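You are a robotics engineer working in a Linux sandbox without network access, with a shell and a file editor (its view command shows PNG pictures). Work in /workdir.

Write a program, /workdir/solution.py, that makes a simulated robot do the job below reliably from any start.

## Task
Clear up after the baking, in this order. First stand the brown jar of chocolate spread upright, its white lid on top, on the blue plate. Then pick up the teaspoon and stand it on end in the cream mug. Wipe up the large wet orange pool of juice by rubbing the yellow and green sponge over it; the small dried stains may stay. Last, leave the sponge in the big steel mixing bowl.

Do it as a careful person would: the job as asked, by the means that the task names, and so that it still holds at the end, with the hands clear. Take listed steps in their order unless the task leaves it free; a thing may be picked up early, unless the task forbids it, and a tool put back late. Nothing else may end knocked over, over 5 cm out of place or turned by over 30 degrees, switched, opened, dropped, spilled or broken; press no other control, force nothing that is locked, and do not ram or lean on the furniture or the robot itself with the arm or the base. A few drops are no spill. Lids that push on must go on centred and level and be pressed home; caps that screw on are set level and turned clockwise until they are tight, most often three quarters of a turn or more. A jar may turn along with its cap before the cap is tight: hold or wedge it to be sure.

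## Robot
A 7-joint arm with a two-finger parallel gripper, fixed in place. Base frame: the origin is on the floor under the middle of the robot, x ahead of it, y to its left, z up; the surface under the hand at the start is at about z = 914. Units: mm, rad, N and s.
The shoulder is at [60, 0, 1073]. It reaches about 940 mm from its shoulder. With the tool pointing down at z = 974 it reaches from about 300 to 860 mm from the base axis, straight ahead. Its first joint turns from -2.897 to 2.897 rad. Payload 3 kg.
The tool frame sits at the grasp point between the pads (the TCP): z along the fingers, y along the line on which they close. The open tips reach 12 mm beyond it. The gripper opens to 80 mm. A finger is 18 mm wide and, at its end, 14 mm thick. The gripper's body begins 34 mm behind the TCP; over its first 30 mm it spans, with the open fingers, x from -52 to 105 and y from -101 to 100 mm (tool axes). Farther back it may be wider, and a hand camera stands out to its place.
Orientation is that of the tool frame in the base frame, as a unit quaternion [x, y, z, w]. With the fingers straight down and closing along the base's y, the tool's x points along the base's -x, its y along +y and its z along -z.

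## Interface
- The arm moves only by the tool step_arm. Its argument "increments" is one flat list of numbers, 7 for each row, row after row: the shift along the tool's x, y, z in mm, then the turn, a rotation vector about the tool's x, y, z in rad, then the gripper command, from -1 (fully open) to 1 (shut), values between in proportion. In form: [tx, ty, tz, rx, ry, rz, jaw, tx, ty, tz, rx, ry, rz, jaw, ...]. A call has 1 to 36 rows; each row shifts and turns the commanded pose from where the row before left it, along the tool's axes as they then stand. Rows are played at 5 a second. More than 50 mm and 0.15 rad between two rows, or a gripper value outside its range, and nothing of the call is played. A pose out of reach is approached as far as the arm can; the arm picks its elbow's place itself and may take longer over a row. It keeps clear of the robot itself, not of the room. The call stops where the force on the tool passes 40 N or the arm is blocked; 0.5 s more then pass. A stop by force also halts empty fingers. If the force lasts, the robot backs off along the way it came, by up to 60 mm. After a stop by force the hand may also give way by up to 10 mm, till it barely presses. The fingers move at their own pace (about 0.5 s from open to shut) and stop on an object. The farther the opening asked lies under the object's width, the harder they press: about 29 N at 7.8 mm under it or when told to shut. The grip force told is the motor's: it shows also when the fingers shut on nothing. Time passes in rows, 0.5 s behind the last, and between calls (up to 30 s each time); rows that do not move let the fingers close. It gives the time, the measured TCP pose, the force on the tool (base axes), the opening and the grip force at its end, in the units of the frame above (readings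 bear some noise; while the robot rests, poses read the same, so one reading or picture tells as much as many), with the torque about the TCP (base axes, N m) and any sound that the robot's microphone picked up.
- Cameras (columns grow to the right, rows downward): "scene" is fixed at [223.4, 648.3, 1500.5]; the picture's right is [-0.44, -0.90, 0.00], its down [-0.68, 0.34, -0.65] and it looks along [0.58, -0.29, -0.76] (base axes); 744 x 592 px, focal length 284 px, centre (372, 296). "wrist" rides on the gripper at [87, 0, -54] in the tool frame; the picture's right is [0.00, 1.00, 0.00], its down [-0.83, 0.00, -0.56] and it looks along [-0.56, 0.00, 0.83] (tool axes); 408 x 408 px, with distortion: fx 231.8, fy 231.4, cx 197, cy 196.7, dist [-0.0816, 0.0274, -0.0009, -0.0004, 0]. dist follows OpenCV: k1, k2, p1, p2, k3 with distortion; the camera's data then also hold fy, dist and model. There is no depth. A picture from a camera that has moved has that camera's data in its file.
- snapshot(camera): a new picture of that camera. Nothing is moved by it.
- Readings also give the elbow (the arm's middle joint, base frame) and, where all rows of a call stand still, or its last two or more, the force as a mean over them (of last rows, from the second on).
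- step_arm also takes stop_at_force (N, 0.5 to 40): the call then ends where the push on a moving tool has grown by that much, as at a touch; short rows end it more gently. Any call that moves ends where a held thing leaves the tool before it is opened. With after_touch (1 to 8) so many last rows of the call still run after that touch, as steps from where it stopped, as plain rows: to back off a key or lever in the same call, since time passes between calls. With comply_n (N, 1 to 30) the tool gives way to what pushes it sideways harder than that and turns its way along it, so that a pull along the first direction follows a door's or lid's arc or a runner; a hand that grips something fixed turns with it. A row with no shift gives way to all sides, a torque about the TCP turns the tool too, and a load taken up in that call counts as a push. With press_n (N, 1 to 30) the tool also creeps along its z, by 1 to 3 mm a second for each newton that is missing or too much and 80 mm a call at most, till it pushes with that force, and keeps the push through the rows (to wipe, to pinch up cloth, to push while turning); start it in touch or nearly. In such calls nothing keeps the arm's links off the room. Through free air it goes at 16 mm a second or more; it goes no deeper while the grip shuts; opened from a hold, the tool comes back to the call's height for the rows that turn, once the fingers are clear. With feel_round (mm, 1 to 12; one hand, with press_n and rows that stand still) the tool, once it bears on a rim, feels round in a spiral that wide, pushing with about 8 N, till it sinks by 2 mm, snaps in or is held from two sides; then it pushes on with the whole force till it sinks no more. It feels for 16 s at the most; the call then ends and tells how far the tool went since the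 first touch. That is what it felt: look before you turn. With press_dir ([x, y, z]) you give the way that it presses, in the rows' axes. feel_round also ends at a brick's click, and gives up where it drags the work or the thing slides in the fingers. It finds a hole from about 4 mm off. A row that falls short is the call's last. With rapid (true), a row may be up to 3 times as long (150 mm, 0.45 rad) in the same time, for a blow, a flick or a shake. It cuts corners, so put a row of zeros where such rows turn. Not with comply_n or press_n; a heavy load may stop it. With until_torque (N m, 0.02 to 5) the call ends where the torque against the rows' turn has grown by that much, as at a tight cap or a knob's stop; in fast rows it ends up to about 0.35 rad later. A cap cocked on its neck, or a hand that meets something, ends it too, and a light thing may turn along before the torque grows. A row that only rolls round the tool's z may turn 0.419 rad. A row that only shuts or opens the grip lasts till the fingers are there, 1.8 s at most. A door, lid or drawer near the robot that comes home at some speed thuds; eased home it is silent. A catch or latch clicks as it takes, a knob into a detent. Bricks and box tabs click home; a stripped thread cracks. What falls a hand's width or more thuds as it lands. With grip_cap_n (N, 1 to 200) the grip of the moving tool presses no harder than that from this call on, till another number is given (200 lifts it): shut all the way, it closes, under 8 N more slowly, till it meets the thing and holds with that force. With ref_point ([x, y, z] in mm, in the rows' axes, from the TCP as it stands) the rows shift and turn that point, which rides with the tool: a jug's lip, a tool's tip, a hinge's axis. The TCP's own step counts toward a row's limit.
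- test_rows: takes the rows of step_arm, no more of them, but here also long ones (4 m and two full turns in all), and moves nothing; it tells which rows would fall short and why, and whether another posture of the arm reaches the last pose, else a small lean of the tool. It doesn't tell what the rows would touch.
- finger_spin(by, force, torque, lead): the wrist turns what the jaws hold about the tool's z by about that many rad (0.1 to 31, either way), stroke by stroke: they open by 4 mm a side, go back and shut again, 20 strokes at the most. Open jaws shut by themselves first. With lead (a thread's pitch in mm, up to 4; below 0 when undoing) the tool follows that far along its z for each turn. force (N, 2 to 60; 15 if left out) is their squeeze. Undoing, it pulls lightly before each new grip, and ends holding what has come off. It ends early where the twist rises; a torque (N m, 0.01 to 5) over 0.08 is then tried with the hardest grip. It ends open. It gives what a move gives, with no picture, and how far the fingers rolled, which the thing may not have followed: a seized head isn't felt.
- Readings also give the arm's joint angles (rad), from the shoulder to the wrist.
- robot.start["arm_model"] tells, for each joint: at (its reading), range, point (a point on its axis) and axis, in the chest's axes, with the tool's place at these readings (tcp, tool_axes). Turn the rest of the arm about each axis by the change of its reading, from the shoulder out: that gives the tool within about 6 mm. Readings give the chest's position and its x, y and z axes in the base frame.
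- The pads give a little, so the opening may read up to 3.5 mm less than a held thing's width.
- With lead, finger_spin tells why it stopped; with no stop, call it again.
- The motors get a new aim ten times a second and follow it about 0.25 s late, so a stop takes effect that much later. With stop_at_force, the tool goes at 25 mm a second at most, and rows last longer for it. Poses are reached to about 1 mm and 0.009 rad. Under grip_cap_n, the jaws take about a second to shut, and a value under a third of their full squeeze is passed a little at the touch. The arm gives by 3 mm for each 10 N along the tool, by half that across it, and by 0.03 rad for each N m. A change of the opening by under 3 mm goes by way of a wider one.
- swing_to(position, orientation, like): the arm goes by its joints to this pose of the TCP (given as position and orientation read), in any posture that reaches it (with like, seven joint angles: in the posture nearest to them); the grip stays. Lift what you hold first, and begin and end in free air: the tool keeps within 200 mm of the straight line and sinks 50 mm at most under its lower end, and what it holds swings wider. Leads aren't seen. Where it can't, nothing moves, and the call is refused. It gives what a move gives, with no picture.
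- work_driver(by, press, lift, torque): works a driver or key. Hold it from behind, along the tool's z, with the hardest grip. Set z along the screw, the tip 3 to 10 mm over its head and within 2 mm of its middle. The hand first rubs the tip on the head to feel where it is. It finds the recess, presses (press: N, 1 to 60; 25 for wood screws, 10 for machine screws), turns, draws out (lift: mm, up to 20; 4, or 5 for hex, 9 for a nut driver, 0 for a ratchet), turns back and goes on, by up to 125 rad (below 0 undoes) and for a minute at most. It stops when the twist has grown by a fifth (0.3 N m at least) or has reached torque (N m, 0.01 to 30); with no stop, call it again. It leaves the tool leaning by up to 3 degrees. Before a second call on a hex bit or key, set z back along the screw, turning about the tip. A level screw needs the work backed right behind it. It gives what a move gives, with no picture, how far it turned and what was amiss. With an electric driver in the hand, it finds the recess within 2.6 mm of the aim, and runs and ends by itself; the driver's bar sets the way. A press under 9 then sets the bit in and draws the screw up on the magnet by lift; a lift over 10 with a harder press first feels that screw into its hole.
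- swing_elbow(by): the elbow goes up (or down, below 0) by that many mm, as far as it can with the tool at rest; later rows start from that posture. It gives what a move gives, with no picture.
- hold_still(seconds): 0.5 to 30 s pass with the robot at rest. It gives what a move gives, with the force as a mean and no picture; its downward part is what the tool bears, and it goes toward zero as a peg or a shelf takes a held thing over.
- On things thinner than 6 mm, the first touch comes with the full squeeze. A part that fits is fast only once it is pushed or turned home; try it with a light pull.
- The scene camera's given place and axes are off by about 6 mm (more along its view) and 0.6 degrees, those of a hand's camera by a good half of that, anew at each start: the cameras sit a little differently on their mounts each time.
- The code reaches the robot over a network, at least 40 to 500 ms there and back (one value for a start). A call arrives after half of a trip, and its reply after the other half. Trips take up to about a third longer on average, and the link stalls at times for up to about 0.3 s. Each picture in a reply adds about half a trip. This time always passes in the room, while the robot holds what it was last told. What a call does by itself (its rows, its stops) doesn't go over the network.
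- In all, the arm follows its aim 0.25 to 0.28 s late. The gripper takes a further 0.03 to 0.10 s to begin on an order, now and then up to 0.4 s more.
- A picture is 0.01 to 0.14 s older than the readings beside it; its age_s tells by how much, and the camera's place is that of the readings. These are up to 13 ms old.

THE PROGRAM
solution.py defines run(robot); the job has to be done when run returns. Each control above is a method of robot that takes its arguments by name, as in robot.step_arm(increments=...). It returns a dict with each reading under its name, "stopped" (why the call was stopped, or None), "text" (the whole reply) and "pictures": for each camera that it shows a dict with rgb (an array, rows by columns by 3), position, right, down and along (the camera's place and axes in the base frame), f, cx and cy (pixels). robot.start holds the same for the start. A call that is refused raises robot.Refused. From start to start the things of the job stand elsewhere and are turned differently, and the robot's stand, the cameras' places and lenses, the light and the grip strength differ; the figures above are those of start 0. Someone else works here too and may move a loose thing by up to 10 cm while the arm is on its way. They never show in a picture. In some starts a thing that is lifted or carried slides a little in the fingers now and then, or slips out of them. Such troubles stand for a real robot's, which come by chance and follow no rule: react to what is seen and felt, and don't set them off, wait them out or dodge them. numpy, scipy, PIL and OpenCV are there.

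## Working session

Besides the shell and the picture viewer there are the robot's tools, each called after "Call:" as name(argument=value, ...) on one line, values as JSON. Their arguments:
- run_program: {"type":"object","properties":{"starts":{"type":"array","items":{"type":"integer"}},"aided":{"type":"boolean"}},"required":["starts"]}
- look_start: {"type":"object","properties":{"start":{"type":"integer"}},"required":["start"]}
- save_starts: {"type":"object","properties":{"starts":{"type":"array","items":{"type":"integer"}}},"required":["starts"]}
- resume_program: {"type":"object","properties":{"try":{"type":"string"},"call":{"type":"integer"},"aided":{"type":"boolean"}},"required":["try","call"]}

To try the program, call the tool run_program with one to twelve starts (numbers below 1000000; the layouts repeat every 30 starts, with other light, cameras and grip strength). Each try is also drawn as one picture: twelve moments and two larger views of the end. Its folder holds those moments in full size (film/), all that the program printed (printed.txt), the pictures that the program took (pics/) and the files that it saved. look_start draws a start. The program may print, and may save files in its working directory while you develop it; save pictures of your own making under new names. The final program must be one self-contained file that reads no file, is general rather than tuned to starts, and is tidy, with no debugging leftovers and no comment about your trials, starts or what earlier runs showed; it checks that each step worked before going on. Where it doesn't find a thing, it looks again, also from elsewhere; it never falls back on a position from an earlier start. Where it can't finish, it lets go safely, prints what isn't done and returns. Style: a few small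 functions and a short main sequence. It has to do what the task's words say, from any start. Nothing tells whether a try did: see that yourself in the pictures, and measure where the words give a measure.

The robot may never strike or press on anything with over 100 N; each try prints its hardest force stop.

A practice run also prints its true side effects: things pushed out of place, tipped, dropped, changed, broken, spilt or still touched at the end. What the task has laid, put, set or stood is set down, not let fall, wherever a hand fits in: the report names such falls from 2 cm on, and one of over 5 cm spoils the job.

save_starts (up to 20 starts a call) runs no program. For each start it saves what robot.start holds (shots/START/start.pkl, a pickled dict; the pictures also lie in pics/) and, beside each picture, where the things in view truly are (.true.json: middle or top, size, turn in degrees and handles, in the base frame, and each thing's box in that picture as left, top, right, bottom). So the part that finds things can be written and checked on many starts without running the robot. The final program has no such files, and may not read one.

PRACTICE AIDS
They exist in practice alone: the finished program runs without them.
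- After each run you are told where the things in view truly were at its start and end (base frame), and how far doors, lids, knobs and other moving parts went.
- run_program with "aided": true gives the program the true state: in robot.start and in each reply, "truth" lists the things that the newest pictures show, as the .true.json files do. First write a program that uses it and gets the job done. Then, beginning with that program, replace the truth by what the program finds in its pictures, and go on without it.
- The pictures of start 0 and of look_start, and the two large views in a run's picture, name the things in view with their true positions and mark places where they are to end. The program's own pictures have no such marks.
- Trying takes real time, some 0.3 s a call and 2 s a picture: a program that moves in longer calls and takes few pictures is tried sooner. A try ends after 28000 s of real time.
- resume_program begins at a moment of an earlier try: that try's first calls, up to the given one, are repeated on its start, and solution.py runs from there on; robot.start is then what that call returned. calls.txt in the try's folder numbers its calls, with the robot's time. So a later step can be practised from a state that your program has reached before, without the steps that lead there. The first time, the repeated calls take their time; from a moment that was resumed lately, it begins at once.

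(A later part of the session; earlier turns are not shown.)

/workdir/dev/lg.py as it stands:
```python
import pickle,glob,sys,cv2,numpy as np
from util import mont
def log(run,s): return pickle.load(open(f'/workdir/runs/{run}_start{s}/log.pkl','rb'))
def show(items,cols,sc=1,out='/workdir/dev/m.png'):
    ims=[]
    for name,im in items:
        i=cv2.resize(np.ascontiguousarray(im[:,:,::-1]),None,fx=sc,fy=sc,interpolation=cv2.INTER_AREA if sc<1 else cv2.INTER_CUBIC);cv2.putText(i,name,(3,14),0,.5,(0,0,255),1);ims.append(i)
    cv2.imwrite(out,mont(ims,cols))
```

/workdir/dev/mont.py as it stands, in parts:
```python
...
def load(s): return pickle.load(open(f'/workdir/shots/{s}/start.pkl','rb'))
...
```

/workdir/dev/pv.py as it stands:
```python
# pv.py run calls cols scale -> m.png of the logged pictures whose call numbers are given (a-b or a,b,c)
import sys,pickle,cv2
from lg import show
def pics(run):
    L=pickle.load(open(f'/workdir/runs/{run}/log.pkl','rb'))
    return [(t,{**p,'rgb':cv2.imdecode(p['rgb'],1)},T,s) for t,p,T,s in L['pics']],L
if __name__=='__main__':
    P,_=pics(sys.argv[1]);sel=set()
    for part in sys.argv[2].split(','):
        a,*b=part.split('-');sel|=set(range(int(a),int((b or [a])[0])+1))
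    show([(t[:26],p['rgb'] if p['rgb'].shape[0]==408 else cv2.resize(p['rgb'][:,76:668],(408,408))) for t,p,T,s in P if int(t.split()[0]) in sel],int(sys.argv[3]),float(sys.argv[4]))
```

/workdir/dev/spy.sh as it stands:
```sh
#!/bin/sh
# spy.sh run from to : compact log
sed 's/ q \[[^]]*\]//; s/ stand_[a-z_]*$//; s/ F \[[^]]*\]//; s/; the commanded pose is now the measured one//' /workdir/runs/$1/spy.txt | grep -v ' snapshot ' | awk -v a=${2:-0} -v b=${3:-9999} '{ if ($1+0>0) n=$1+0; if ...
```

Call:
run_program(starts=[101,39,109,110,111,112,113,114,115,116,117,118], aided=true)

```text
start 101: the program ran to its end; ended at 248 s after 147 calls; force stops 0; side effects: none; picture: runs/010_start101/film.png
truly, at the start (base frame, mm): choc spread jar middle [488.0, 177.0, 973.0], turned -45.0 degrees; side plate middle [663.0, -63.0, 924.0], turned 81.0 degrees; teaspoon middle [307.0, 535.0, 921.0], turned -131.0 degrees; mug middle [676.0, 566.0, 961.0], turned 16.0 degrees; sponge middle [426.0, 393.0, 930.0]; steel mixing bowl middle [488.0, 177.0, 976.0], turned -45.0 degrees; lid middle [488.0, 177.0, 1021.0], turned -45.0 degrees
truly, at the end (base frame, mm): choc spread jar middle [663.0, -62.0, 975.0], turned -74.0 degrees; side plate middle [663.0, -63.0, 924.0], turned 81.0 degrees; teaspoon middle [678.0, 566.0, 985.0], turned -156.0 degrees; mug middle [676.0, 566.0, 961.0], turned 16.0 degrees; sponge middle [489.0, 177.0, 934.0]; steel mixing bowl middle [488.0, 177.0, 976.0], turned -45.0 degrees; lid middle [663.0, -62.0, 1024.0], turned -74.0 degrees; side plate middle [686.0, 318.0, 924.0], turned -45.0 degrees
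truly, parts that move: coffee drawer slides from 0 (shut) to 380 (open) mm: 0 at the start, 0 to 0 on the way, 0 at the end
All done.
t 248.2 calls 147

start 39: the program ran to its end; ended at 414 s after 224 calls; force stops 0; side effects: none; picture: runs/010_start39/film.png
truly, at the start (base frame, mm): choc spread jar middle [523.0, 142.0, 973.0], turned -45.0 degrees; side plate middle [759.0, -134.0, 924.0], turned -8.0 degrees; teaspoon middle [503.0, 384.0, 921.0], turned 68.0 degrees; mug middle [549.0, 574.0, 961.0], turned -167.0 degrees; sponge middle [360.0, 526.0, 930.0]; steel mixing bowl middle [523.0, 142.0, 976.0], turned -45.0 degrees; lid middle [523.0, 142.0, 1021.0], turned -45.0 degrees
truly, at the end (base frame, mm): choc spread jar middle [760.0, -131.0, 975.0], turned -73.0 degrees; side plate middle [759.0, -134.0, 924.0], turned -8.0 degrees; teaspoon middle [582.0, 595.0, 986.0], turned -127.0 degrees; mug middle [549.0, 574.0, 961.0], turned -167.0 degrees; sponge middle [528.0, 142.0, 934.0]; steel mixing bowl middle [523.0, 142.0, 976.0], turned -45.0 degrees; side plate middle [721.0, 283.0, 924.0], turned -45.0 degrees; lid middle [760.0, -131.0, 1024.0], turned -73.0 degrees
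truly, parts that move: coffee drawer slides from 0 (shut) to 380 (open) mm: 0 at the start, 0 to 0 on the way, 0 at the end; degreaser trigger turns from 0 (shut) to 22 (open) degrees: -0 at the start, -0 to -0 on the way, -0 at the end; utensil drawer slides from 0 (shut) to 380 (open) mm: 0 at the start, 0 to 0 on the way, 0 at the end
stand_spoon_in_mug: the spoon is no longer under the hand
wipe_pool: some juice is left
wipe_pool: some juice is left
All done.
t 413.3 calls 224

start 109: the program ran to its end; ended at 214 s after 116 calls; force stops 0; side effects: none; picture: runs/010_start109/film.png
truly, at the start (base frame, mm): choc spread jar middle [523.0, 212.0, 973.0], turned -45.0 degrees; side plate middle [742.0, -31.0, 924.0], turned -153.0 degrees; teaspoon middle [430.0, 560.0, 921.0], turned 6.0 degrees; mug middle [595.0, 608.0, 961.0], turned -159.0 degrees; sponge middle [224.0, 541.0, 930.0]; steel mixing bowl middle [523.0, 212.0, 976.0], turned -45.0 degrees; lid middle [523.0, 212.0, 1021.0], turned -45.0 degrees
truly, at the end (base frame, mm): choc spread jar middle [743.0, -32.0, 975.0], turned -73.0 degrees; side plate middle [742.0, -31.0, 924.0], turned -153.0 degrees; teaspoon middle [625.0, 630.0, 984.0], turned -133.0 degrees; mug middle [595.0, 608.0, 961.0], turned -159.0 degrees; sponge middle [528.0, 214.0, 934.0]; steel mixing bowl middle [523.0, 212.0, 976.0], turned -45.0 degrees; lid middle [743.0, -32.0, 1024.0], turned -73.0 degrees; side plate middle [721.0, 354.0, 924.0], turned -45.0 degrees
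truly, parts that move: coffee drawer slides from 0 (shut) to 380 (open) mm: 0 at the start, 0 to 0 on the way, 0 at the end; degreaser trigger turns from 0 (shut) to 22 (open) degrees: -0 at the start, -0 to -0 on the way, -0 at the end
All done.
t 213.4 calls 116

start 110: the program ran to its end; ended at 374 s after 220 calls; force stops 0; side effects: none; picture: runs/010_start110/film.png
truly, at the start (base frame, mm): choc spread jar middle [346.0, 318.0, 973.0], turned -45.0 degrees; side plate middle [572.0, 80.0, 924.0], turned 24.0 degrees; teaspoon middle [247.0, 622.0, 921.0], turned 99.0 degrees; mug middle [564.0, 721.0, 961.0], turned -73.0 degrees; sponge middle [78.0, 658.0, 930.0]; steel mixing bowl middle [346.0, 318.0, 976.0], turned -45.0 degrees
truly, at the end (base frame, mm): choc spread jar middle [573.0, 79.0, 975.0], turned -85.0 degrees; side plate middle [572.0, 80.0, 924.0], turned 24.0 degrees; teaspoon middle [574.0, 758.0, 987.0], turned -124.0 degrees; mug middle [564.0, 721.0, 961.0], turned -73.0 degrees; sponge middle [346.0, 319.0, 934.0]; steel mixing bowl middle [346.0, 318.0, 976.0], turned -45.0 degrees; side plate middle [544.0, 460.0, 924.0], turned -45.0 degrees
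truly, parts that move: degreaser trigger turns from 0 (shut) to 22 (open) degrees: -0 at the start, -0 to -0 on the way, -0 at the end
stand_spoon_in_mug: the spoon is no longer under the hand
stand_spoon_in_mug: the arm stopped on its way (stopped in row 7: the held thing left the tool; the commanded pose is now the measured one)
All done.
t 374.0 calls 220

start 111: the program ran to its end; ended at 215 s after 116 calls; force stops 0; side effects: none; picture: runs/010_start111/film.png
truly, at the start (base frame, mm): choc spread jar middle [453.0, 141.0, 973.0], turned -45.0 degrees; side plate middle [662.0, -148.0, 924.0], turned -119.0 degrees; teaspoon middle [363.0, 402.0, 921.0], turned 29.0 degrees; mug middle [545.0, 500.0, 961.0], turned 54.0 degrees; sponge middle [385.0, 590.0, 930.0]; steel mixing bowl middle [453.0, 141.0, 976.0], turned -45.0 degrees; lid middle [453.0, 141.0, 1021.0], turned -45.0 degrees
truly, at the end (base frame, mm): choc spread jar middle [661.0, -150.0, 975.0], turned -79.0 degrees; side plate middle [662.0, -148.0, 924.0], turned -119.0 degrees; teaspoon middle [556.0, 496.0, 986.0], turned -146.0 degrees; mug middle [545.0, 500.0, 961.0], turned 54.0 degrees; sponge middle [453.0, 142.0, 934.0]; steel mixing bowl middle [453.0, 141.0, 976.0], turned -45.0 degrees; side plate middle [651.0, 283.0, 924.0], turned -45.0 degrees
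truly, parts that move: coffee drawer slides from 0 (shut) to 380 (open) mm: 0 at the start, 0 to 0 on the way, 0 at the end; degreaser trigger turns from 0 (shut) to 22 (open) degrees: -0 at the start, -0 to -0 on the way, -0 at the end
All done.
t 214.6 calls 116

start 112: the program ran to its end; ended at 90 s after 59 calls; force stops 1, the hardest at 41 N; side effects: mixing bowl tipped; mixing bowl was pushed out of place; mixing bowl is still touched; top sponge was laid on the spill, not wiped over it; picture: runs/010_start112/film.png
truly, at the start (base frame, mm): choc spread jar middle [559.0, 177.0, 973.0], turned -45.0 degrees; side plate middle [855.0, -165.0, 924.0], turned -116.0 degrees; teaspoon middle [525.0, 425.0, 921.0], turned 65.0 degrees; mug middle [646.0, 571.0, 961.0], turned -57.0 degrees; sponge middle [448.0, 581.0, 930.0]; steel mixing bowl middle [559.0, 177.0, 976.0], turned -45.0 degrees; lid middle [559.0, 177.0, 1021.0], turned -45.0 degrees
truly, at the end (base frame, mm): choc spread jar middle [557.0, 187.0, 975.0], turned -36.0 degrees; side plate middle [855.0, -165.0, 924.0], turned -116.0 degrees; teaspoon middle [525.0, 425.0, 921.0], turned 65.0 degrees; mug middle [646.0, 571.0, 961.0], turned -57.0 degrees; sponge middle [448.0, 581.0, 930.0]; steel mixing bowl middle [521.0, 197.0, 997.0], turned -34.0 degrees; lid middle [559.0, 184.0, 1024.0], turned -36.0 degrees; side plate middle [757.0, 318.0, 924.0], turned -45.0 degrees; coffee drawer middle [786.0, 29.0, 759.0], slid to 0.0 (shut 0.0, open 380.0)
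truly, parts that move: coffee drawer slides from 0 (shut) to 380 (open) mm: 0 at the start, 0 to 0 on the way, 0 at the end
stand_jar_on_plate: the arm stopped on its way (out of reach)
stand_jar_on_plate: the arm stopped on its way (stopped in row 14: the force on the tool passed its limit at 41 N (the readings are from after the stop); the commanded pose is now the measured one)
stand_jar_on_plate: -1.005 is not a number from -1 to 1
stand_jar_on_plate: -1.005 is not a number from -1 to 1
stand_jar_on_plate: -1.005 is not a number from -1 to 1
stand_jar_on_plate: -1.005 is not a number from -1 to 1
stand_jar_on_plate: -1.005 is not a number from -1 to 1
stand_jar_on_plate: -1.005 is not a number from -1 to 1
stand_jar_on_plate: -1.005 is not a number from -1 to 1
stand_jar_on_plate: -1.005 is not a number from -1 to 1
stand_jar_on_plate: -1.005 is not a number from -1 to 1
stand_jar_on_plate: -1.005 is not a number from -1 to 1
Not done: stand jar on plate, stand spoon in mug, wipe pool, leave sponge in bowl
t 81.7 calls 59

start 113: the program ran to its end; ended at 518 s after 293 calls; force stops 0; side effects: stock peanut butter jar tipped; mixing bowl was pushed out of place; plate was pushed out of place; top sponge was laid on the spill, not wiped over it; picture: runs/010_start113/film.png
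truly, at the start (base frame, mm): choc spread jar middle [320.0, 470.0, 973.0], turned 0.0 degrees; side plate middle [690.0, 403.0, 924.0], turned 99.0 degrees; teaspoon middle [72.0, 744.0, 921.0], turned -113.0 degrees; mug middle [158.0, 880.0, 961.0], turned 167.0 degrees; sponge middle [19.0, 587.0, 930.0]; steel mixing bowl middle [320.0, 470.0, 976.0], turned 0.0 degrees; can lid middle [-240.0, 680.0, 1024.0], turned 0.0 degrees; coffee pod middle [-155.0, 615.0, 936.0], turned 0.0 degrees; pod jar lid middle [-340.0, 640.0, 1028.0], turned 62.0 degrees; food can middle [-240.0, 680.0, 968.0], turned 0.0 degrees; coffee pod middle [-155.0, 690.0, 936.0], turned 40.0 degrees; pod jar middle [-340.0, 640.0, 975.0], turned 62.0 degrees
truly, at the end (base frame, mm): choc spread jar middle [615.0, 464.0, 959.0], turned 50.0 degrees; side plate middle [686.0, 404.0, 936.0], turned 97.0 degrees; teaspoon middle [184.0, 901.0, 988.0], turned -106.0 degrees; mug middle [158.0, 880.0, 961.0], turned 167.0 degrees; sponge middle [19.0, 587.0, 930.0]; steel mixing bowl middle [145.0, 434.0, 976.0], turned 7.0 degrees; pod jar lid middle [-340.0, 640.0, 1028.0], turned 62.0 degrees; can lid middle [-240.0, 680.0, 1024.0], turned 0.0 degrees; coffee pod middle [-155.0, 615.0, 936.0], turned 0.0 degrees; food can middle [-240.0, 680.0, 968.0], turned 0.0 degrees; pod jar middle [-340.0, 640.0, 975.0], turned 62.0 degrees; coffee pod middle [-155.0, 690.0, 936.0], turned 40.0 degrees
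truly, parts that move: coffee drawer slides from 0 (shut) to 380 (open) mm: 0 at the start, 0 to 0 on the way, 0 at the end; degreaser trigger turns from 0 (shut) to 22 (open) degrees: -0 at the start, -0 to -0 on the way, -0 at the end
stand_jar_on_plate: the arm stopped on its way (out of reach)
stand_jar_on_plate: a finger met the jar's lid
wipe_pool: the arm stopped on its way (out of reach)
wipe_pool: the arm stopped on its way (out of reach)
wipe_pool: the arm stopped on its way (out of reach)
wipe_pool: the arm stopped on its way (out of reach)
wipe_pool: the arm stopped on its way (out of reach)
wipe_pool: the arm stopped on its way (out of reach)
wipe_pool: the arm stopped on its way (out of reach)
wipe_pool: the arm stopped on its way (out of reach)
wipe_pool: the arm stopped on its way (out of reach)
wipe_pool: the arm stopped on its way (out of reach)
wipe_pool: the arm stopped on its way (out of reach)
wipe_pool: the arm stopped on its way (out of reach)
Not done: wipe pool, leave sponge in bowl
t 517.4 calls 293

start 114: the program ran to its end; ended at 228 s after 119 calls; force stops 0; side effects: none; picture: runs/010_start114/film.png
truly, at the start (base frame, mm): choc spread jar middle [470.0, -220.0, 973.0], turned -90.0 degrees; side plate middle [463.0, -597.0, 924.0], turned 67.0 degrees; teaspoon middle [641.0, 18.0, 921.0], turned 154.0 degrees; mug middle [820.0, -10.0, 961.0], turned 114.0 degrees; sponge middle [508.0, 210.0, 930.0]; steel mixing bowl middle [470.0, -220.0, 976.0], turned -90.0 degrees; lid middle [470.0, -220.0, 1021.0], turned -90.0 degrees; coffee pod middle [615.0, 255.0, 936.0], turned -90.0 degrees
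truly, at the end (base frame, mm): choc spread jar middle [465.0, -599.0, 975.0], turned -117.0 degrees; side plate middle [463.0, -597.0, 924.0], turned 67.0 degrees; teaspoon middle [847.0, -39.0, 986.0], turned 148.0 degrees; mug middle [820.0, -10.0, 961.0], turned 114.0 degrees; sponge middle [471.0, -221.0, 934.0]; steel mixing bowl middle [470.0, -220.0, 976.0], turned -90.0 degrees; side plate middle [710.0, -260.0, 924.0], turned -90.0 degrees; lid middle [465.0, -599.0, 1024.0], turned -117.0 degrees
truly, parts that move: coffee drawer slides from 0 (shut) to 380 (open) mm: 0 at the start, 0 to 0 on the way, 0 at the end; degreaser trigger turns from 0 (shut) to 22 (open) degrees: -0 at the start, -0 to -0 on the way, -0 at the end; utensil drawer slides from 0 (shut) to 380 (open) mm: 0 at the start, 0 to 0 on the way, 0 at the end
All done.
t 227.9 calls 119

start 115: the program ran to its end; ended at 333 s after 217 calls; force stops 6, the hardest at 48 N; side effects: mixing bowl tipped; mixing bowl was pushed out of place; top sponge was laid on the spill, not wiped over it; picture: runs/010_start115/film.png
truly, at the start (base frame, mm): choc spread jar middle [470.0, -270.0, 973.0], turned -90.0 degrees; side plate middle [440.0, -736.0, 924.0], turned 65.0 degrees; teaspoon middle [619.0, -91.0, 921.0], turned -162.0 degrees; mug middle [870.0, -127.0, 961.0], turned -82.0 degrees; sponge middle [627.0, 50.0, 930.0]; steel mixing bowl middle [470.0, -270.0, 976.0], turned -90.0 degrees; can lid middle [680.0, 290.0, 1024.0], turned -90.0 degrees; pod jar lid middle [640.0, 390.0, 1028.0], turned -28.0 degrees
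truly, at the end (base frame, mm): choc spread jar middle [467.0, -212.0, 975.0], turned -113.0 degrees; side plate middle [440.0, -736.0, 924.0], turned 65.0 degrees; mug middle [870.0, -127.0, 961.0], turned -82.0 degrees; sponge middle [627.0, 50.0, 930.0]; steel mixing bowl middle [448.0, -176.0, 997.0], turned -69.0 degrees; lid middle [472.0, -210.0, 1023.0], turned -113.0 degrees; side plate middle [710.0, -310.0, 924.0], turned -90.0 degrees
truly, parts that move: coffee drawer slides from 0 (shut) to 380 (open) mm: 0 at the start, 0 to 0 on the way, 0 at the end; utensil drawer slides from 0 (shut) to 380 (open) mm: 0 at the start, 0 to 0 on the way, 0 at the end
stand_jar_on_plate: the arm stopped on its way (out of reach)
stand_jar_on_plate: the jar's lid did not show clearly
stand_jar_on_plate: a finger met the jar's lid
stand_jar_on_plate: a finger met the jar's lid
stand_jar_on_plate: the jar's lid did not show clearly
stand_jar_on_plate: a finger met the jar's lid
stand_jar_on_plate: a finger met the jar's lid
stand_jar_on_plate: a finger met the jar's lid
stand_jar_on_plate: the arm stopped on its way (stopped in row 1: the force on the tool passed its limit at 43 N (the readings are from after the stop); the commanded pose is now the measured one)
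stand_jar_on_plate: the arm stopped on its way (stopped in row 1: the force on the tool passed its limit at 47 N (the readings are from after the stop); the commanded pose is now the measured one)
stand_jar_on_plate: the arm stopped on its way (stopped in row 1: the force on the tool passed its limit at 45 N (the readings are from after the stop); the commanded pose is now the measured one)
stand_jar_on_plate: a finger met the jar's lid
Not done: stand jar on plate, stand spoon in mug, wipe pool, leave sponge in bowl
t 333.4 calls 217

start 116: the program ran to its end; ended at 681 s after 429 calls; force stops 1, the hardest at 40 N; side effects: top sponge is still touched; top sponge was laid on the spill, not wiped over it; picture: runs/010_start116/film.png
truly, at the start (base frame, mm): choc spread jar middle [523.0, 141.0, 973.0], turned -45.0 degrees; side plate middle [682.0, -117.0, 924.0], turned -139.0 degrees; teaspoon middle [562.0, 402.0, 921.0], turned 61.0 degrees; mug middle [543.0, 555.0, 961.0], turned 9.0 degrees; sponge middle [363.0, 489.0, 930.0]; steel mixing bowl middle [523.0, 141.0, 976.0], turned -45.0 degrees; lid middle [523.0, 141.0, 1021.0], turned -45.0 degrees
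truly, at the end (base frame, mm): choc spread jar middle [683.0, -116.0, 975.0], turned -72.0 degrees; side plate middle [682.0, -117.0, 924.0], turned -139.0 degrees; teaspoon middle [498.0, 556.0, 921.0], turned 94.0 degrees; mug middle [562.0, 572.0, 961.0], turned 20.0 degrees; sponge middle [354.0, 366.0, 1180.0]; steel mixing bowl middle [523.0, 141.0, 976.0], turned -45.0 degrees; coffee pod middle [290.0, 580.0, 936.0], turned -45.0 degrees; coffee pod middle [343.0, 633.0, 936.0], turned -5.0 degrees; can lid middle [276.0, 686.0, 1024.0], turned -45.0 degrees; food can middle [276.0, 686.0, 968.0], turned -45.0 degrees
truly, parts that move: coffee drawer slides from 0 (shut) to 380 (open) mm: 0 at the start, 0 to 0 on the way, 0 at the end; degreaser trigger turns from 0 (shut) to 22 (open) degrees: -0 at the start, -0 to -0 on the way, -0 at the end
stand_spoon_in_mug: the spoon did not go into the mug
stand_spoon_in_mug: the arm stopped on its way (stopped in row 19: the force on the tool passed its limit at 40 N (the readings are from after the stop); the commanded pose is now the measured one)
stand_spoon_in_mug: the spoon is no longer under the hand
stand_spoon_in_mug: the fingers did not get the spoon's handle
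stand_spoon_in_mug: the fingers did not get the spoon's handle
stand_spoon_in_mug: the spoon is not where it was
stand_spoon_in_mug: the spoon did not go into the mug
stand_spoon_in_mug: the fingers did not get the spoon's handle
stand_spoon_in_mug: the fingers did not get the spoon's handle
stand_spoon_in_mug: there is no room to grip the spoon
wipe_pool: the arm stopped on its way (stopped in row 4: the held thing left the tool; the commanded pose is now the measured one)
wipe_pool: the arm stopped on its way (stopped in row 6: the held thing left the tool; the commanded pose is now the measured one)
wipe_pool: the arm stopped on its way (stopped in row 7: the held thing left the tool; the commanded pose is now the measured one)
wipe_pool: the arm stopped on its way (stopped in row 3: the held thing left the tool; the commanded pose is now the measured one)
wipe_pool: the arm stopped on its way (stopped in row 2: the held thing left the tool; the commanded pose is now the measured one)
wipe_pool: the arm stopped on its way (stopped in row 2: the held thing left the tool; the commanded pose is now the measured one)
wipe_pool: the arm stopped on its way (stopped in row 2: the held thing left the tool; the commanded pose is now the measured one)
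wipe_pool: the arm stopped on its way (stopped in row 3: the held thing left the tool; the commanded pose is now the measured one)
wipe_pool: the arm stopped on its way (stopped in row 2: the held thing left the tool; the commanded pose is now the measured one)
wipe_pool: the arm stopped on its way (stopped in row 2: the held thing left the tool; the commanded pose is now the measured one)
wipe_pool: the arm stopped on its way (stopped in row 3: the held thing left the tool; the commanded pose is now the measured one)
wipe_pool: the arm stopped on its way (stopped in row 2: the held thing left the tool; the commanded pose is now the measured one)
Not done: wipe pool, leave sponge in bowl
t 681.4 calls 429

start 117: the program ran to its end; ended at 269 s after 157 calls; force stops 0; side effects: none; picture: runs/010_start117/film.png
truly, at the start (base frame, mm): choc spread jar middle [488.0, 177.0, 973.0], turned -45.0 degrees; side plate middle [702.0, -66.0, 924.0], turned -69.0 degrees; teaspoon middle [557.0, 479.0, 921.0], turned 125.0 degrees; mug middle [616.0, 561.0, 961.0], turned 157.0 degrees; sponge middle [386.0, 505.0, 930.0]; steel mixing bowl middle [488.0, 177.0, 976.0], turned -45.0 degrees; lid middle [488.0, 177.0, 1021.0], turned -45.0 degrees
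truly, at the end (base frame, mm): choc spread jar middle [702.0, -67.0, 975.0], turned -73.0 degrees; side plate middle [702.0, -66.0, 924.0], turned -69.0 degrees; teaspoon middle [654.0, 565.0, 986.0], turned -151.0 degrees; mug middle [616.0, 561.0, 961.0], turned 157.0 degrees; sponge middle [488.0, 179.0, 934.0]; steel mixing bowl middle [488.0, 177.0, 976.0], turned -45.0 degrees; lid middle [702.0, -67.0, 1024.0], turned -73.0 degrees; side plate middle [686.0, 318.0, 924.0], turned -45.0 degrees
truly, parts that move: coffee drawer slides from 0 (shut) to 380 (open) mm: 0 at the start, 0 to 0 on the way, 0 at the end; degreaser trigger turns from 0 (shut) to 22 (open) degrees: -0 at the start, -0 to -0 on the way, -0 at the end; utensil drawer slides from 0 (shut) to 380 (open) mm: 0 at the start, 0 to 0 on the way, 0 at the end
wipe_pool: the arm stopped on its way (stopped in row 2: the held thing left the tool; the commanded pose is now the measured one)
wipe_pool: the arm stopped on its way (stopped in row 5: the held thing left the tool; the commanded pose is now the measured one)
All done.
t 268.8 calls 157

start 118: the program ran to its end; ended at 186 s after 133 calls; force stops 0; side effects: top pod is still touched; top sponge was laid on the spill, not wiped over it; picture: runs/010_start118/film.png
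truly, at the start (base frame, mm): choc spread jar middle [417.0, 177.0, 973.0], turned -45.0 degrees; side plate middle [616.0, -53.0, 924.0], turned -79.0 degrees; teaspoon middle [535.0, 476.0, 921.0], turned 44.0 degrees; mug middle [448.0, 568.0, 961.0], turned -8.0 degrees; sponge middle [314.0, 624.0, 930.0]; steel mixing bowl middle [417.0, 177.0, 976.0], turned -45.0 degrees; lid middle [417.0, 177.0, 1021.0], turned -45.0 degrees
truly, at the end (base frame, mm): choc spread jar middle [619.0, -52.0, 975.0], turned -77.0 degrees; side plate middle [616.0, -53.0, 924.0], turned -79.0 degrees; teaspoon middle [444.0, 589.0, 986.0], turned -123.0 degrees; mug middle [448.0, 568.0, 961.0], turned -8.0 degrees; sponge middle [314.0, 624.0, 930.0]; steel mixing bowl middle [417.0, 177.0, 976.0], turned -45.0 degrees; coffee pod middle [238.0, 667.0, 938.0], turned -5.0 degrees; coffee pod middle [184.0, 615.0, 936.0], turned -45.0 degrees; food can middle [170.0, 721.0, 968.0], turned -45.0 degrees; measuring jug middle [396.0, 863.0, 986.0], turned -25.0 degrees; tumbler middle [544.0, 728.0, 960.0], turned -45.0 degrees; pod jar middle [71.0, 764.0, 975.0], turned 17.0 degrees; utensil drawer middle [185.0, 489.0, 759.0], slid to 0.0 (shut 0.0, open 380.0); degreaser bottle middle [696.0, 668.0, 1028.0], turned -45.0 degrees; side plate middle [615.0, 318.0, 924.0], turned -45.0 degrees; degreaser spray head middle [703.0, 675.0, 1054.0], turned -45.0 degrees
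truly, parts that move: coffee drawer slides from 0 (shut) to 380 (open) mm: 0 at the start, 0 to 0 on the way, 0 at the end; utensil drawer slides from 0 (shut) to 380 (open) mm: 0 at the start, 0 to 0 on the way, 0 at the end; degreaser trigger turns from 0 (shut) to 22 (open) degrees: -0 at the start, -0 to -0 on the way, -0 at the end
wipe_pool: the hand met something over the sponge
wipe_pool: -1.005 is not a number from -1 to 1
wipe_pool: -1.005 is not a number from -1 to 1
wipe_pool: -1.005 is not a number from -1 to 1
wipe_pool: -1.005 is not a number from -1 to 1
wipe_pool: -1.005 is not a number from -1 to 1
wipe_pool: -1.005 is not a number from -1 to 1
wipe_pool: -1.005 is not a number from -1 to 1
wipe_pool: -1.005 is not a number from -1 to 1
wipe_pool: -1.005 is not a number from -1 to 1
wipe_pool: -1.005 is not a number from -1 to 1
wipe_pool: -1.005 is not a number from -1 to 1
Not done: wipe pool, leave sponge in bowl
t 182.8 calls 133
```

```bash
cd /workdir; grep -v snapshot runs/010_start112/spy.txt | sed -n '1,36p' | cut -c1-250 | grep -v "grip_jar"; echo; grep -h "short by" runs/010_start11[35]/spy.txt | cut -c1-260 | head -5; dev/spy.sh 010_start113 19 32
```

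```text
   # locate plate n=1 [ 848. -167.    0.] score 0.88 err 7
2 step_ 4.8 [708, -138, 1192] F [0.3, 0.5, 0.5] w 80.0 0.0 q [0.1, 0.1, -0.3, 1.8, 0.0, 0.9, -0.0] @ move travel find stand_jar_on_plate
   # locate plate n=1 [ 856. -167.    0.] score 0.97 err 2
   # locate jar n=1 [537. 187.   0.] score 0.63 err 24
   # locate jar n=1 [557. 175.   0.] score 0.90 err 3
   # locate bowl n=1 [561.  176.5   0. ] score 0.67 err 2
   # fit_lid [ 557.77  175.91 1030.86] [ 0.82 -0.4  -2.44] agreed 1.00
   # fit_lid [ 558.2   176.47 1030.54] [ 0.82 -0.4  -2.44] agreed 0.98
20 step_ 38.7 [806, -61, 1155] F [0.4, -0.4, -7.1] w 73.1 27.1 q [-0.0, 0.9, -0.1, 0.5, 0.1, 1.8, -0.0] out of reach, approached as far as the arm can: row 15 (row 15: the arm is stretched; short by 12.0 mm and 0.0 @ move stand_jar_on_plate
   # TROUBLE the arm stopped on its way (out of reach)
21 step_ 42.9 [556, 180, 1156] F [0.7, -0.2, -6.8] w 73.1 26.6 q [0.2, -0.1, 0.1, 2.0, 0.0, 1.3, 0.0] @ move travel let_go
22 step_ 44.0 [559, 176, 1155] F [-0.3, -0.2, -5.7] w 73.1 26.9 q [0.2, -0.1, 0.1, 2.0, 0.0, 1.3, -0.0] @ feel let_go
23 step_ 48.8 [559, 176, 1058] F [-0.6, 0.2, -5.9] w 73.1 26.3 q [0.2, -0.0, 0.1, 2.2, 0.0, 1.0, -0.0] @ feel let_go
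24 step_ 51.6 [558, 176, 1025] F [-1.0, 0.4, -5.6] w 73.1 26.8 q [0.2, -0.0, 0.1, 2.2, 0.0, 0.9, -0.0] TOUCH @ feel let_go
25 step_ 53.3 [559, 176, 1025] F [0.4, -0.8, -1.1] w 80.2 0.0 q [0.2, -0.0, 0.1, 2.2, 0.0, 0.9, -0.0] @ grip release let_go
26 step_ 55.4 [558, 176, 1157] F [0.3, -0.3, -0.6] w 80.2 0.1 q [0.2, -0.1, 0.1, 2.0, 0.0, 1.3, -0.0] @ move back_out let_go
27 step_ 59.3 [704, -136, 1190] F [-0.2, -0.3, 0.0] w 80.2 0.1 q [-0.0, 0.1, -0.2, 1.8, 0.0, 0.9, -0.0] @ move travel find stand_jar_on_plate
   # locate plate n=1 [ 856.  -165.5    0. ] score 0.97 err 1
   # locate jar n=1 [554.5 183.    0. ] score 0.62 err 1
   # locate bowl n=1 [569. 196.   0.] score 0.31 err 48
   # fit_lid [ 553.95  183.67 1031.24] [-0.05 -0.46 -0.89] agreed 0.91

22 step_ 43.8 [684, 410, 1156] F [0.0, -0.5, -5.7] w 73.3 29.1 q [0.6, 0.9, 0.1, 0.4, -0.1, 1.8, 0.0] out of reach, approached as far as the arm can: row 16 (row 16: the arm is stretched; short by 12.0 mm and 0.0 @ move stand_jar_on_plate
160 step_ 320.9 [-172, 399, 1235] F [-0.2, 0.2, -0.2] w 29.6 0.0 q [2.7, -0.4, -0.5, 2.1, -0.2, 1.4, 0.2] out of reach, approached as far as the arm can: row 3 (row 3: the arm would meet the robot's body; short by 26 @ move travel sweep guesses find wipe_pool
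172 step_ 337.9 [-173, 402, 1233] F [-0.7, 0.2, -0.7] w 29.6 0.0 q [2.7, -0.4, -0.5, 2.1, -0.2, 1.4, 0.2] out of reach, approached as far as the arm can: row 3 (row 3: the arm would meet the robot's body; short by 29 @ move travel sweep guesses find wipe_pool
184 step_ 355.2 [-168, 392, 1234] F [0.6, 0.1, 0.4] w 29.6 0.0 q [2.8, -0.5, -0.6, 2.1, -0.3, 1.4, 0.3] out of reach, approached as far as the arm can: row 3 (row 3: the arm would meet the robot's body; short by 19 @ move travel sweep guesses find wipe_pool
196 step_ 372.3 [-167, 391, 1233] F [0.4, -0.1, 0.2] w 29.6 0.1 q [2.8, -0.5, -0.6, 2.1, -0.3, 1.4, 0.2] out of reach, approached as far as the arm can: row 3 (row 3: the arm would meet the robot's body; short by 17 @ move travel sweep guesses find wipe_pool
19 step_ 35.0 [319, 471, 1016] w 80.0 0.0 @ feel grip_jar
20 step_ 37.3 [320, 470, 1016] w 73.3 29.3 @ grip grip_jar
21 step_ 39.4 [319, 470, 1158] w 73.3 28.6 @ move back_out grip_jar
22 step_ 43.8 [684, 410, 1156] w 73.3 29.1 out of reach, approached as far as the arm can: row 16 (row 16: the arm is stretched; short by 12.0 mm and 0.0 @ move
   # TROUBLE the arm stopped on its way (out of reach)
23 step_ 48.4 [317, 469, 1159] w 73.3 28.8 @ move travel let_go
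24 step_ 50.2 [321, 471, 1156] w 73.3 28.9 @ feel let_go
25 step_ 54.9 [321, 470, 1060] w 73.3 29.0 @ feel let_go
26 step_ 57.3 [320, 470, 1033] w 73.3 29.2 TOUCH @ feel let_go
27 step_ 58.8 [320, 470, 1034] w 79.9 0.2 @ grip release let_go
28 step_ 60.8 [320, 472, 1156] w 79.9 0.1 @ move back_out let_go
29 step_ 63.9 [616, 356, 1207] w 79.9 0.0 @ move travel find
   # locate plate n=1 [692.  404.5   0. ] score 0.97 err 2
31 step_ 66.0 [617, 356, 1207] w 79.9 0.1 @ grip grip_jar
32 step_ 69.1 [318, 472, 1217] w 79.9 0.1 @ move travel find grip_jar
   # locate jar n=1 [320. 468.   0.] score 0.73 err 2
   # locate bowl n=1 [292.5 513.    0. ] score 0.17 err 162
```

```bash
cd /workdir/dev; cat > tr.py <<'E'
# tr.py run names a b : truth of things at the logged pictures, when it changes
import sys
from pv import pics
P,_=pics(sys.argv[1]);prev={}
for t,p,T,st in P:
    if not int(sys.argv[3])<=int(t.split()[0])<=int(sys.argv[4]): continue
    for n in sys.argv[2].split(','):
        if n in T:
            v=(T[n]['centre'],T[n].get('yaw'),T[n].get('tilt'))
            if v!=prev.get(n): print(t[:40],n,*v)
            prev[n]=v
E
python3 tr.py 010_start113 "steel mixing bowl,lid" 0 45; python3 tr.py 010_start112 "steel mixing bowl,lid" 0 45; python3 - <<'E'
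import json,glob,numpy as np
R=[]
for s in range(30):
    for f in glob.glob(f'/workdir/shots/{s}/pics/*scene*.true.json'):
        d=json.load(open(f));d=d if isinstance(d,list) else d.get('things',d)
        R+=[max([round(np.hypot(x['centre'][0]-60,x['centre'][1])) for x in d if x['name']=='side plate'][:1] or [0])]
print(R)
E
ls /workdir/runs/010_start113/film | head -20
```

```text
1 guesses find stand_jar_on_plate steel mixing bowl [320.0, 470.0, 976.0] 0.0 0
5 look find stand_jar_on_plate lid [320.0, 470.0, 1021.0] 0.0 0
30 look find stand_jar_on_plate steel mixing bowl [150.0, 437.0, 976.0] 7.0 0
30 look find stand_jar_on_plate lid [321.0, 470.0, 1017.0] 0.0 0
1 guesses find stand_jar_on_plate steel mixing bowl [559.0, 177.0, 976.0] -45.0 0
1 guesses find stand_jar_on_plate lid [559.0, 177.0, 1021.0] -45.0 0
28 look find stand_jar_on_plate steel mixing bowl [521.0, 197.0, 997.0] -35.0 47
28 look find stand_jar_on_plate lid [555.0, 184.0, 1024.0] -37.0 3
[686, 661, 589, 668, 678, 627, 725, 669, 697, 712, 609, 606, 554, 573, 677, 644, 577, 671, 611, 683, 518, 620, 812, 748, 720, 828, 633, 645, 559, 687]
00_0s.png
01_17s.png
02_48s.png
03_81s.png
04_106s.png
05_139s.png
06_165s.png
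07_212s.png
08_268s.png
09_355s.png
10_441s.png
11_518s.png
```

View /workdir/runs/010_start112/film.png

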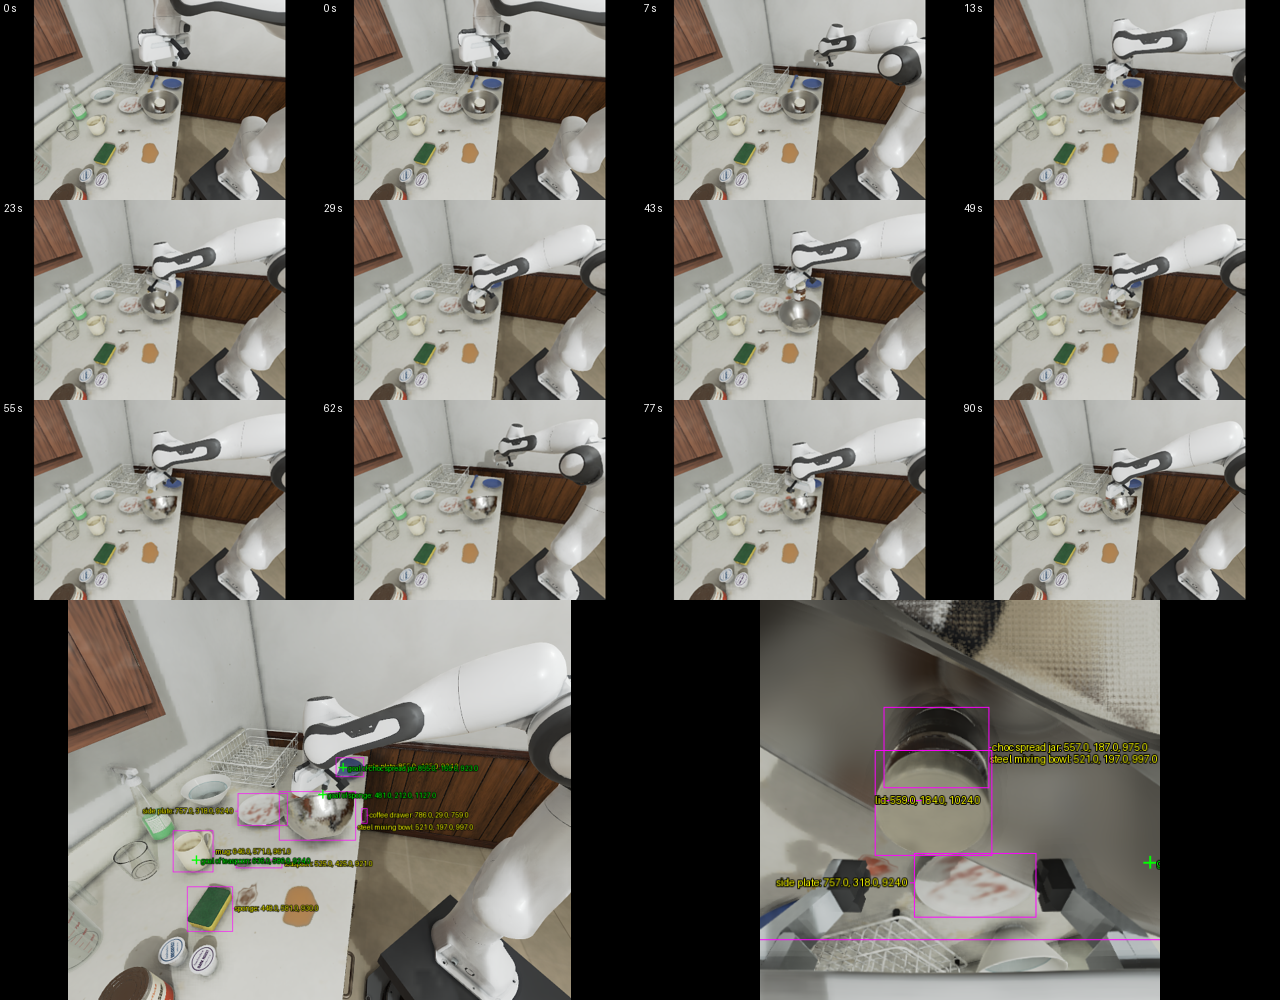

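```bash
cd /workdir; dev/spy.sh 010_start116 43 100 | grep -v "feel reach_for\|swing\|move travel" | cut -c1-150; cd dev; python3 tr.py 010_start116 "mug,teaspoon" 40 100
```

```text
   # locate spoon n=1 [565.6  399.91   1.07] score 0.66 err 4
   # locate sponge n=1 [410.  451.5   1.1] score 0.07 err 60
   # grips_to_stand 0 
   # grips_to_shift 17 (array([558.4 , 386.75, 929.12,   4.21,   0.3 ]), 20, 36.0)
45 step_ 63.7 [563, 399, 1180] w 35.8 0.1 @ grip reach_for grip_spoon
   # locate spoon n=1 [567.1  400.91   1.04] score 0.69 err 5
   # match spoon off [-3.  0.] score 0.52
52 step_ 74.4 [559, 387, 933] w 35.8 0.0 @ feel touch_down grip_spoon
53 step_ 75.9 [560, 388, 928] w 35.8 0.0 TOUCH @ feel touch_down grip_spoon
54 step_ 77.0 [561, 388, 928] w 25.7 0.2 @ grip grip_spoon
55 step_ 78.2 [560, 388, 928] w 15.6 0.1 @ grip grip_spoon
56 step_ 79.4 [560, 388, 928] w 6.1 31.5 @ grip grip_spoon
57 step_ 81.3 [561, 388, 1040] w 6.1 31.2 @ move back_out lift grip_spoon
   # free_place [482.29 388.25 929.12   6.25   0.3 ]
61 step_ 93.8 [481, 388, 931] w 6.1 31.0 @ feel touch_down shift_spoon
62 step_ 95.6 [483, 389, 928] w 6.1 31.4 TOUCH @ feel touch_down shift_spoon
63 step_ 96.4 [483, 388, 930] w 6.1 31.0 @ move release shift_spoon
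64 step_ 97.7 [483, 388, 930] w 36.4 0.0 @ grip release shift_spoon
65 step_ 98.7 [482, 388, 1011] w 36.4 0.0 @ move shift_spoon
   # locate spoon n=1 [472.6  386.68   3.1 ] score 0.74 err 4
   # locate sponge n=1 [365.   487.5    2.73] score 0.92 err 2
   # grips_to_stand 0 
   # grips_to_shift 30 (array([472.6 , 386.68, 929.12,   6.24,   0.3 ]), 15, 36.0)
70 step_ 109.0 [467, 389, 1214] w 36.4 0.0 @ grip reach_for grip_spoon
   # locate spoon n=1 [471.1  387.68   3.13] score 0.81 err 2
   # match spoon off [-1.5  1.5] score 0.58
79 step_ 124.2 [471, 388, 932] w 36.4 0.0 @ feel touch_down grip_spoon
80 step_ 125.9 [471, 388, 928] w 36.5 0.2 TOUCH @ feel touch_down grip_spoon
81 step_ 127.1 [471, 388, 928] w 26.0 0.0 @ grip grip_spoon
82 step_ 128.4 [471, 388, 928] w 16.2 0.1 @ grip grip_spoon
83 step_ 129.6 [472, 388, 928] w 5.5 31.2 @ grip grip_spoon
84 step_ 131.6 [470, 387, 1039] w 5.5 30.8 @ move back_out lift grip_spoon
   # TROUBLE the spoon did not go into the mug
85 step_ 133.4 [472, 388, 1009] w 5.5 30.6 @ feel let_go
86 step_ 135.1 [470, 387, 979] w 5.5 31.1 @ feel let_go
87 step_ 136.7 [472, 388, 953] w 5.5 31.2 @ feel let_go
88 step_ 138.3 [471, 387, 929] w 5.5 30.9 @ feel let_go
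89 step_ 139.0 [471, 388, 930] w 5.5 31.2 @ move release let_go
90 step_ 140.4 [471, 388, 931] w 35.7 0.0 @ grip release let_go
91 step_ 142.2 [471, 388, 1039] w 35.7 0.0 @ move back_out let_go
   # locate spoon n=1 [470.1  386.68   3.1 ] score 0.77 err 2
   # locate sponge n=1 [365.   487.5    2.73] score 0.93 err 2
   # grips_to_stand 0 
   # grips_to_shift 30 (array([470.1 , 386.68, 929.12,   6.24,   0.3 ]), 16, 36.0)
96 step_ 152.0 [473, 387, 1213] w 35.7 0.0 @ grip reach_for grip_spoon
   # locate spoon n=1 [471.1  386.68   3.13] score 0.80 err 2
40 look sweep survey stand_spoon_in_mug mug [543.0, 555.0, 961.0] 9.0 0
40 look sweep survey stand_spoon_in_mug teaspoon [562.0, 402.0, 921.0] 61.0 0
69 look find grip_spoon stand_spoon_in_m teaspoon [469.0, 389.0, 921.0] 178.0 5
95 look find grip_spoon stand_spoon_in_m teaspoon [469.0, 388.0, 921.0] 178.0 5
```

```bash
cd /workdir; dev/spy.sh 010_start116 110 330 | grep "TROUBLE\|grips_to\|free_place\|locate spoon.*n=\|40 N\|merit\|fit_held\|handle_sc\|locate mug" | cut -c1-130 | uniq | head -70; cd dev;  python3 tr.py 010_start116 "mug,teaspoon" 100 330 | cut -c1-100
```

```text
   # free_place [474.7  499.52 929.12   5.56   0.3 ]
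111 step_ 179.4 [476, 501, 981] w 5.7 31.4 stopped in row 19: the force on the tool passed its limit at 40 N (the readings are fro
   # TROUBLE the arm stopped on its way (stopped in row 19: the force on the tool passed its limit at 40 N (the readings are from 
   # locate spoon n=1 [472.6  385.18   3.07] score 0.76 err 4
   # grips_to_stand 0 
   # grips_to_shift 18 (array([472.6 , 385.18, 929.12,   6.21,   0.3 ]), 14, 36.0)
   # locate spoon n=1 [471.1  386.68   3.1 ] score 0.81 err 2
   # free_place [474.84 499.44 929.12   5.56   0.3 ]
   # locate spoon n=1 [473.82 497.25   2.46] score 0.60 err 3
   # grips_to_stand 0 
   # grips_to_shift 6 (array([517.31, 461.97, 929.12,   4.9 ,  -0.3 ]), 12, 50.699999999999996)
   # locate spoon n=1 [473.82 494.75   2.47] score 0.52 err 4
   # TROUBLE the spoon is no longer under the hand
   # locate spoon n=1 [472.32 498.25   2.46] score 0.60 err 1
   # grips_to_stand 0 
   # grips_to_shift 9 (array([515.81, 462.97, 929.12,   4.6 ,  -0.3 ]), 14, 66.0)
   # locate spoon n=1 [474.82 494.25   2.43] score 0.58 err 5
   # TROUBLE the fingers did not get the spoon's handle
   # locate spoon n=1 [463.32 506.25   2.47] score 0.66 err 4
   # grips_to_stand 0 
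   # grips_to_shift 6 (array([507.16, 471.41, 929.12,   4.61,  -0.3 ]), 9, 66.0)
   # locate spoon n=1 [463.32 502.75   2.47] score 0.59 err 4
   # TROUBLE the fingers did not get the spoon's handle
   # locate spoon n=1 [428.32 520.25   2.37] score 0.57 err 6
   # grips_to_stand 0 
   # grips_to_shift 7 (array([460.58, 488.88, 929.12,   6.21,   0.3 ]), 10, 50.699999999999996)
   # locate spoon n=1 [360.82 534.75   6.03] score 0.49 err 63
   # TROUBLE the spoon is not where it was
   # locate spoon n=1 [427.82 520.75   2.37] score 0.55 err 6
   # grips_to_stand 0 
   # grips_to_shift 7 (array([460.08, 489.38, 929.12,   6.21,   0.3 ]), 10, 50.699999999999996)
   # locate spoon n=1 [428.82 518.75   2.34] score 0.48 err 7
   # free_place [472.42 506.76 927.     5.63  -0.  ]
   # locate spoon n=1 [445.59 487.82   5.37] score 0.63 err 5
   # grips_to_stand 0 
   # grips_to_shift 8 (array([436.42, 499.69, 927.  ,   3.23,   0.  ]), 7, 66.0)
   # locate spoon n=1 [444.59 483.82   5.34] score 0.75 err 4
   # TROUBLE the spoon did not go into the mug
   # locate spoon n=1 [444.09 482.82   6.07] score 0.78 err 2
   # grips_to_stand 0 
   # grips_to_shift 10 (array([444.09, 482.82, 927.  ,   3.28,   0.  ]), 10, 39.675)
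   # locate spoon n=1 [442.59 482.82   6.07] score 0.78 err 1
   # free_place [473.3  504.71 927.     5.57  -0.  ]
   # locate spoon n=1 [502.81 517.83   1.97] score 0.67 err 2
   # grips_to_stand 0 
   # grips_to_shift 6 (array([524.58, 466.24, 929.12,   4.76,  -0.3 ]), 12, 39.675)
   # locate spoon n=1 [502.81 515.33   2.03] score 0.61 err 4
   # TROUBLE the fingers did not get the spoon's handle
   # locate spoon n=1 [487.81 522.83   1.8 ] score 0.65 err 2
   # grips_to_stand 0 
   # grips_to_shift 11 (array([500.54, 468.3 , 929.12,   4.59,  -0.3 ]), 9, 39.675)
   # locate spoon n=1 [489.31 518.83   1.77] score 0.59 err 5
   # free_place [502.96 460.04 929.12   5.58  -0.3 ]
100 look reach_for grip_spoon stand_spoo mug [543.0, 555.0, 961.0] 9.0 0
100 look reach_for grip_spoon stand_spoo teaspoon [469.0, 388.0, 921.0] 178.0 5
123 look find grip_spoon stand_spoon_in_ mug [543.0, 556.0, 961.0] 9.0 0
123 look find grip_spoon stand_spoon_in_ teaspoon [469.0, 387.0, 921.0] 178.0 5
146 look find grip_spoon stand_spoon_in_ mug [549.0, 566.0, 961.0] 19.0 0
146 look find grip_spoon stand_spoon_in_ teaspoon [471.0, 498.0, 921.0] 143.0 18
183 look find grip_spoon stand_spoon_in_ teaspoon [460.0, 505.0, 921.0] 144.0 0
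205 look find grip_spoon stand_spoon_in_ teaspoon [422.0, 519.0, 921.0] 140.0 0
242 look find grip_spoon stand_spoon_in_ mug [552.0, 572.0, 961.0] 21.0 0
242 look find grip_spoon stand_spoon_in_ teaspoon [441.0, 485.0, 921.0] -56.0 0
267 look find grip_spoon stand_spoon_in_ teaspoon [442.0, 483.0, 921.0] -12.0 5
290 look find grip_spoon stand_spoon_in_ teaspoon [501.0, 519.0, 921.0] 117.0 18
309 look find grip_spoon stand_spoon_in_ teaspoon [486.0, 522.0, 921.0] 103.0 5
```

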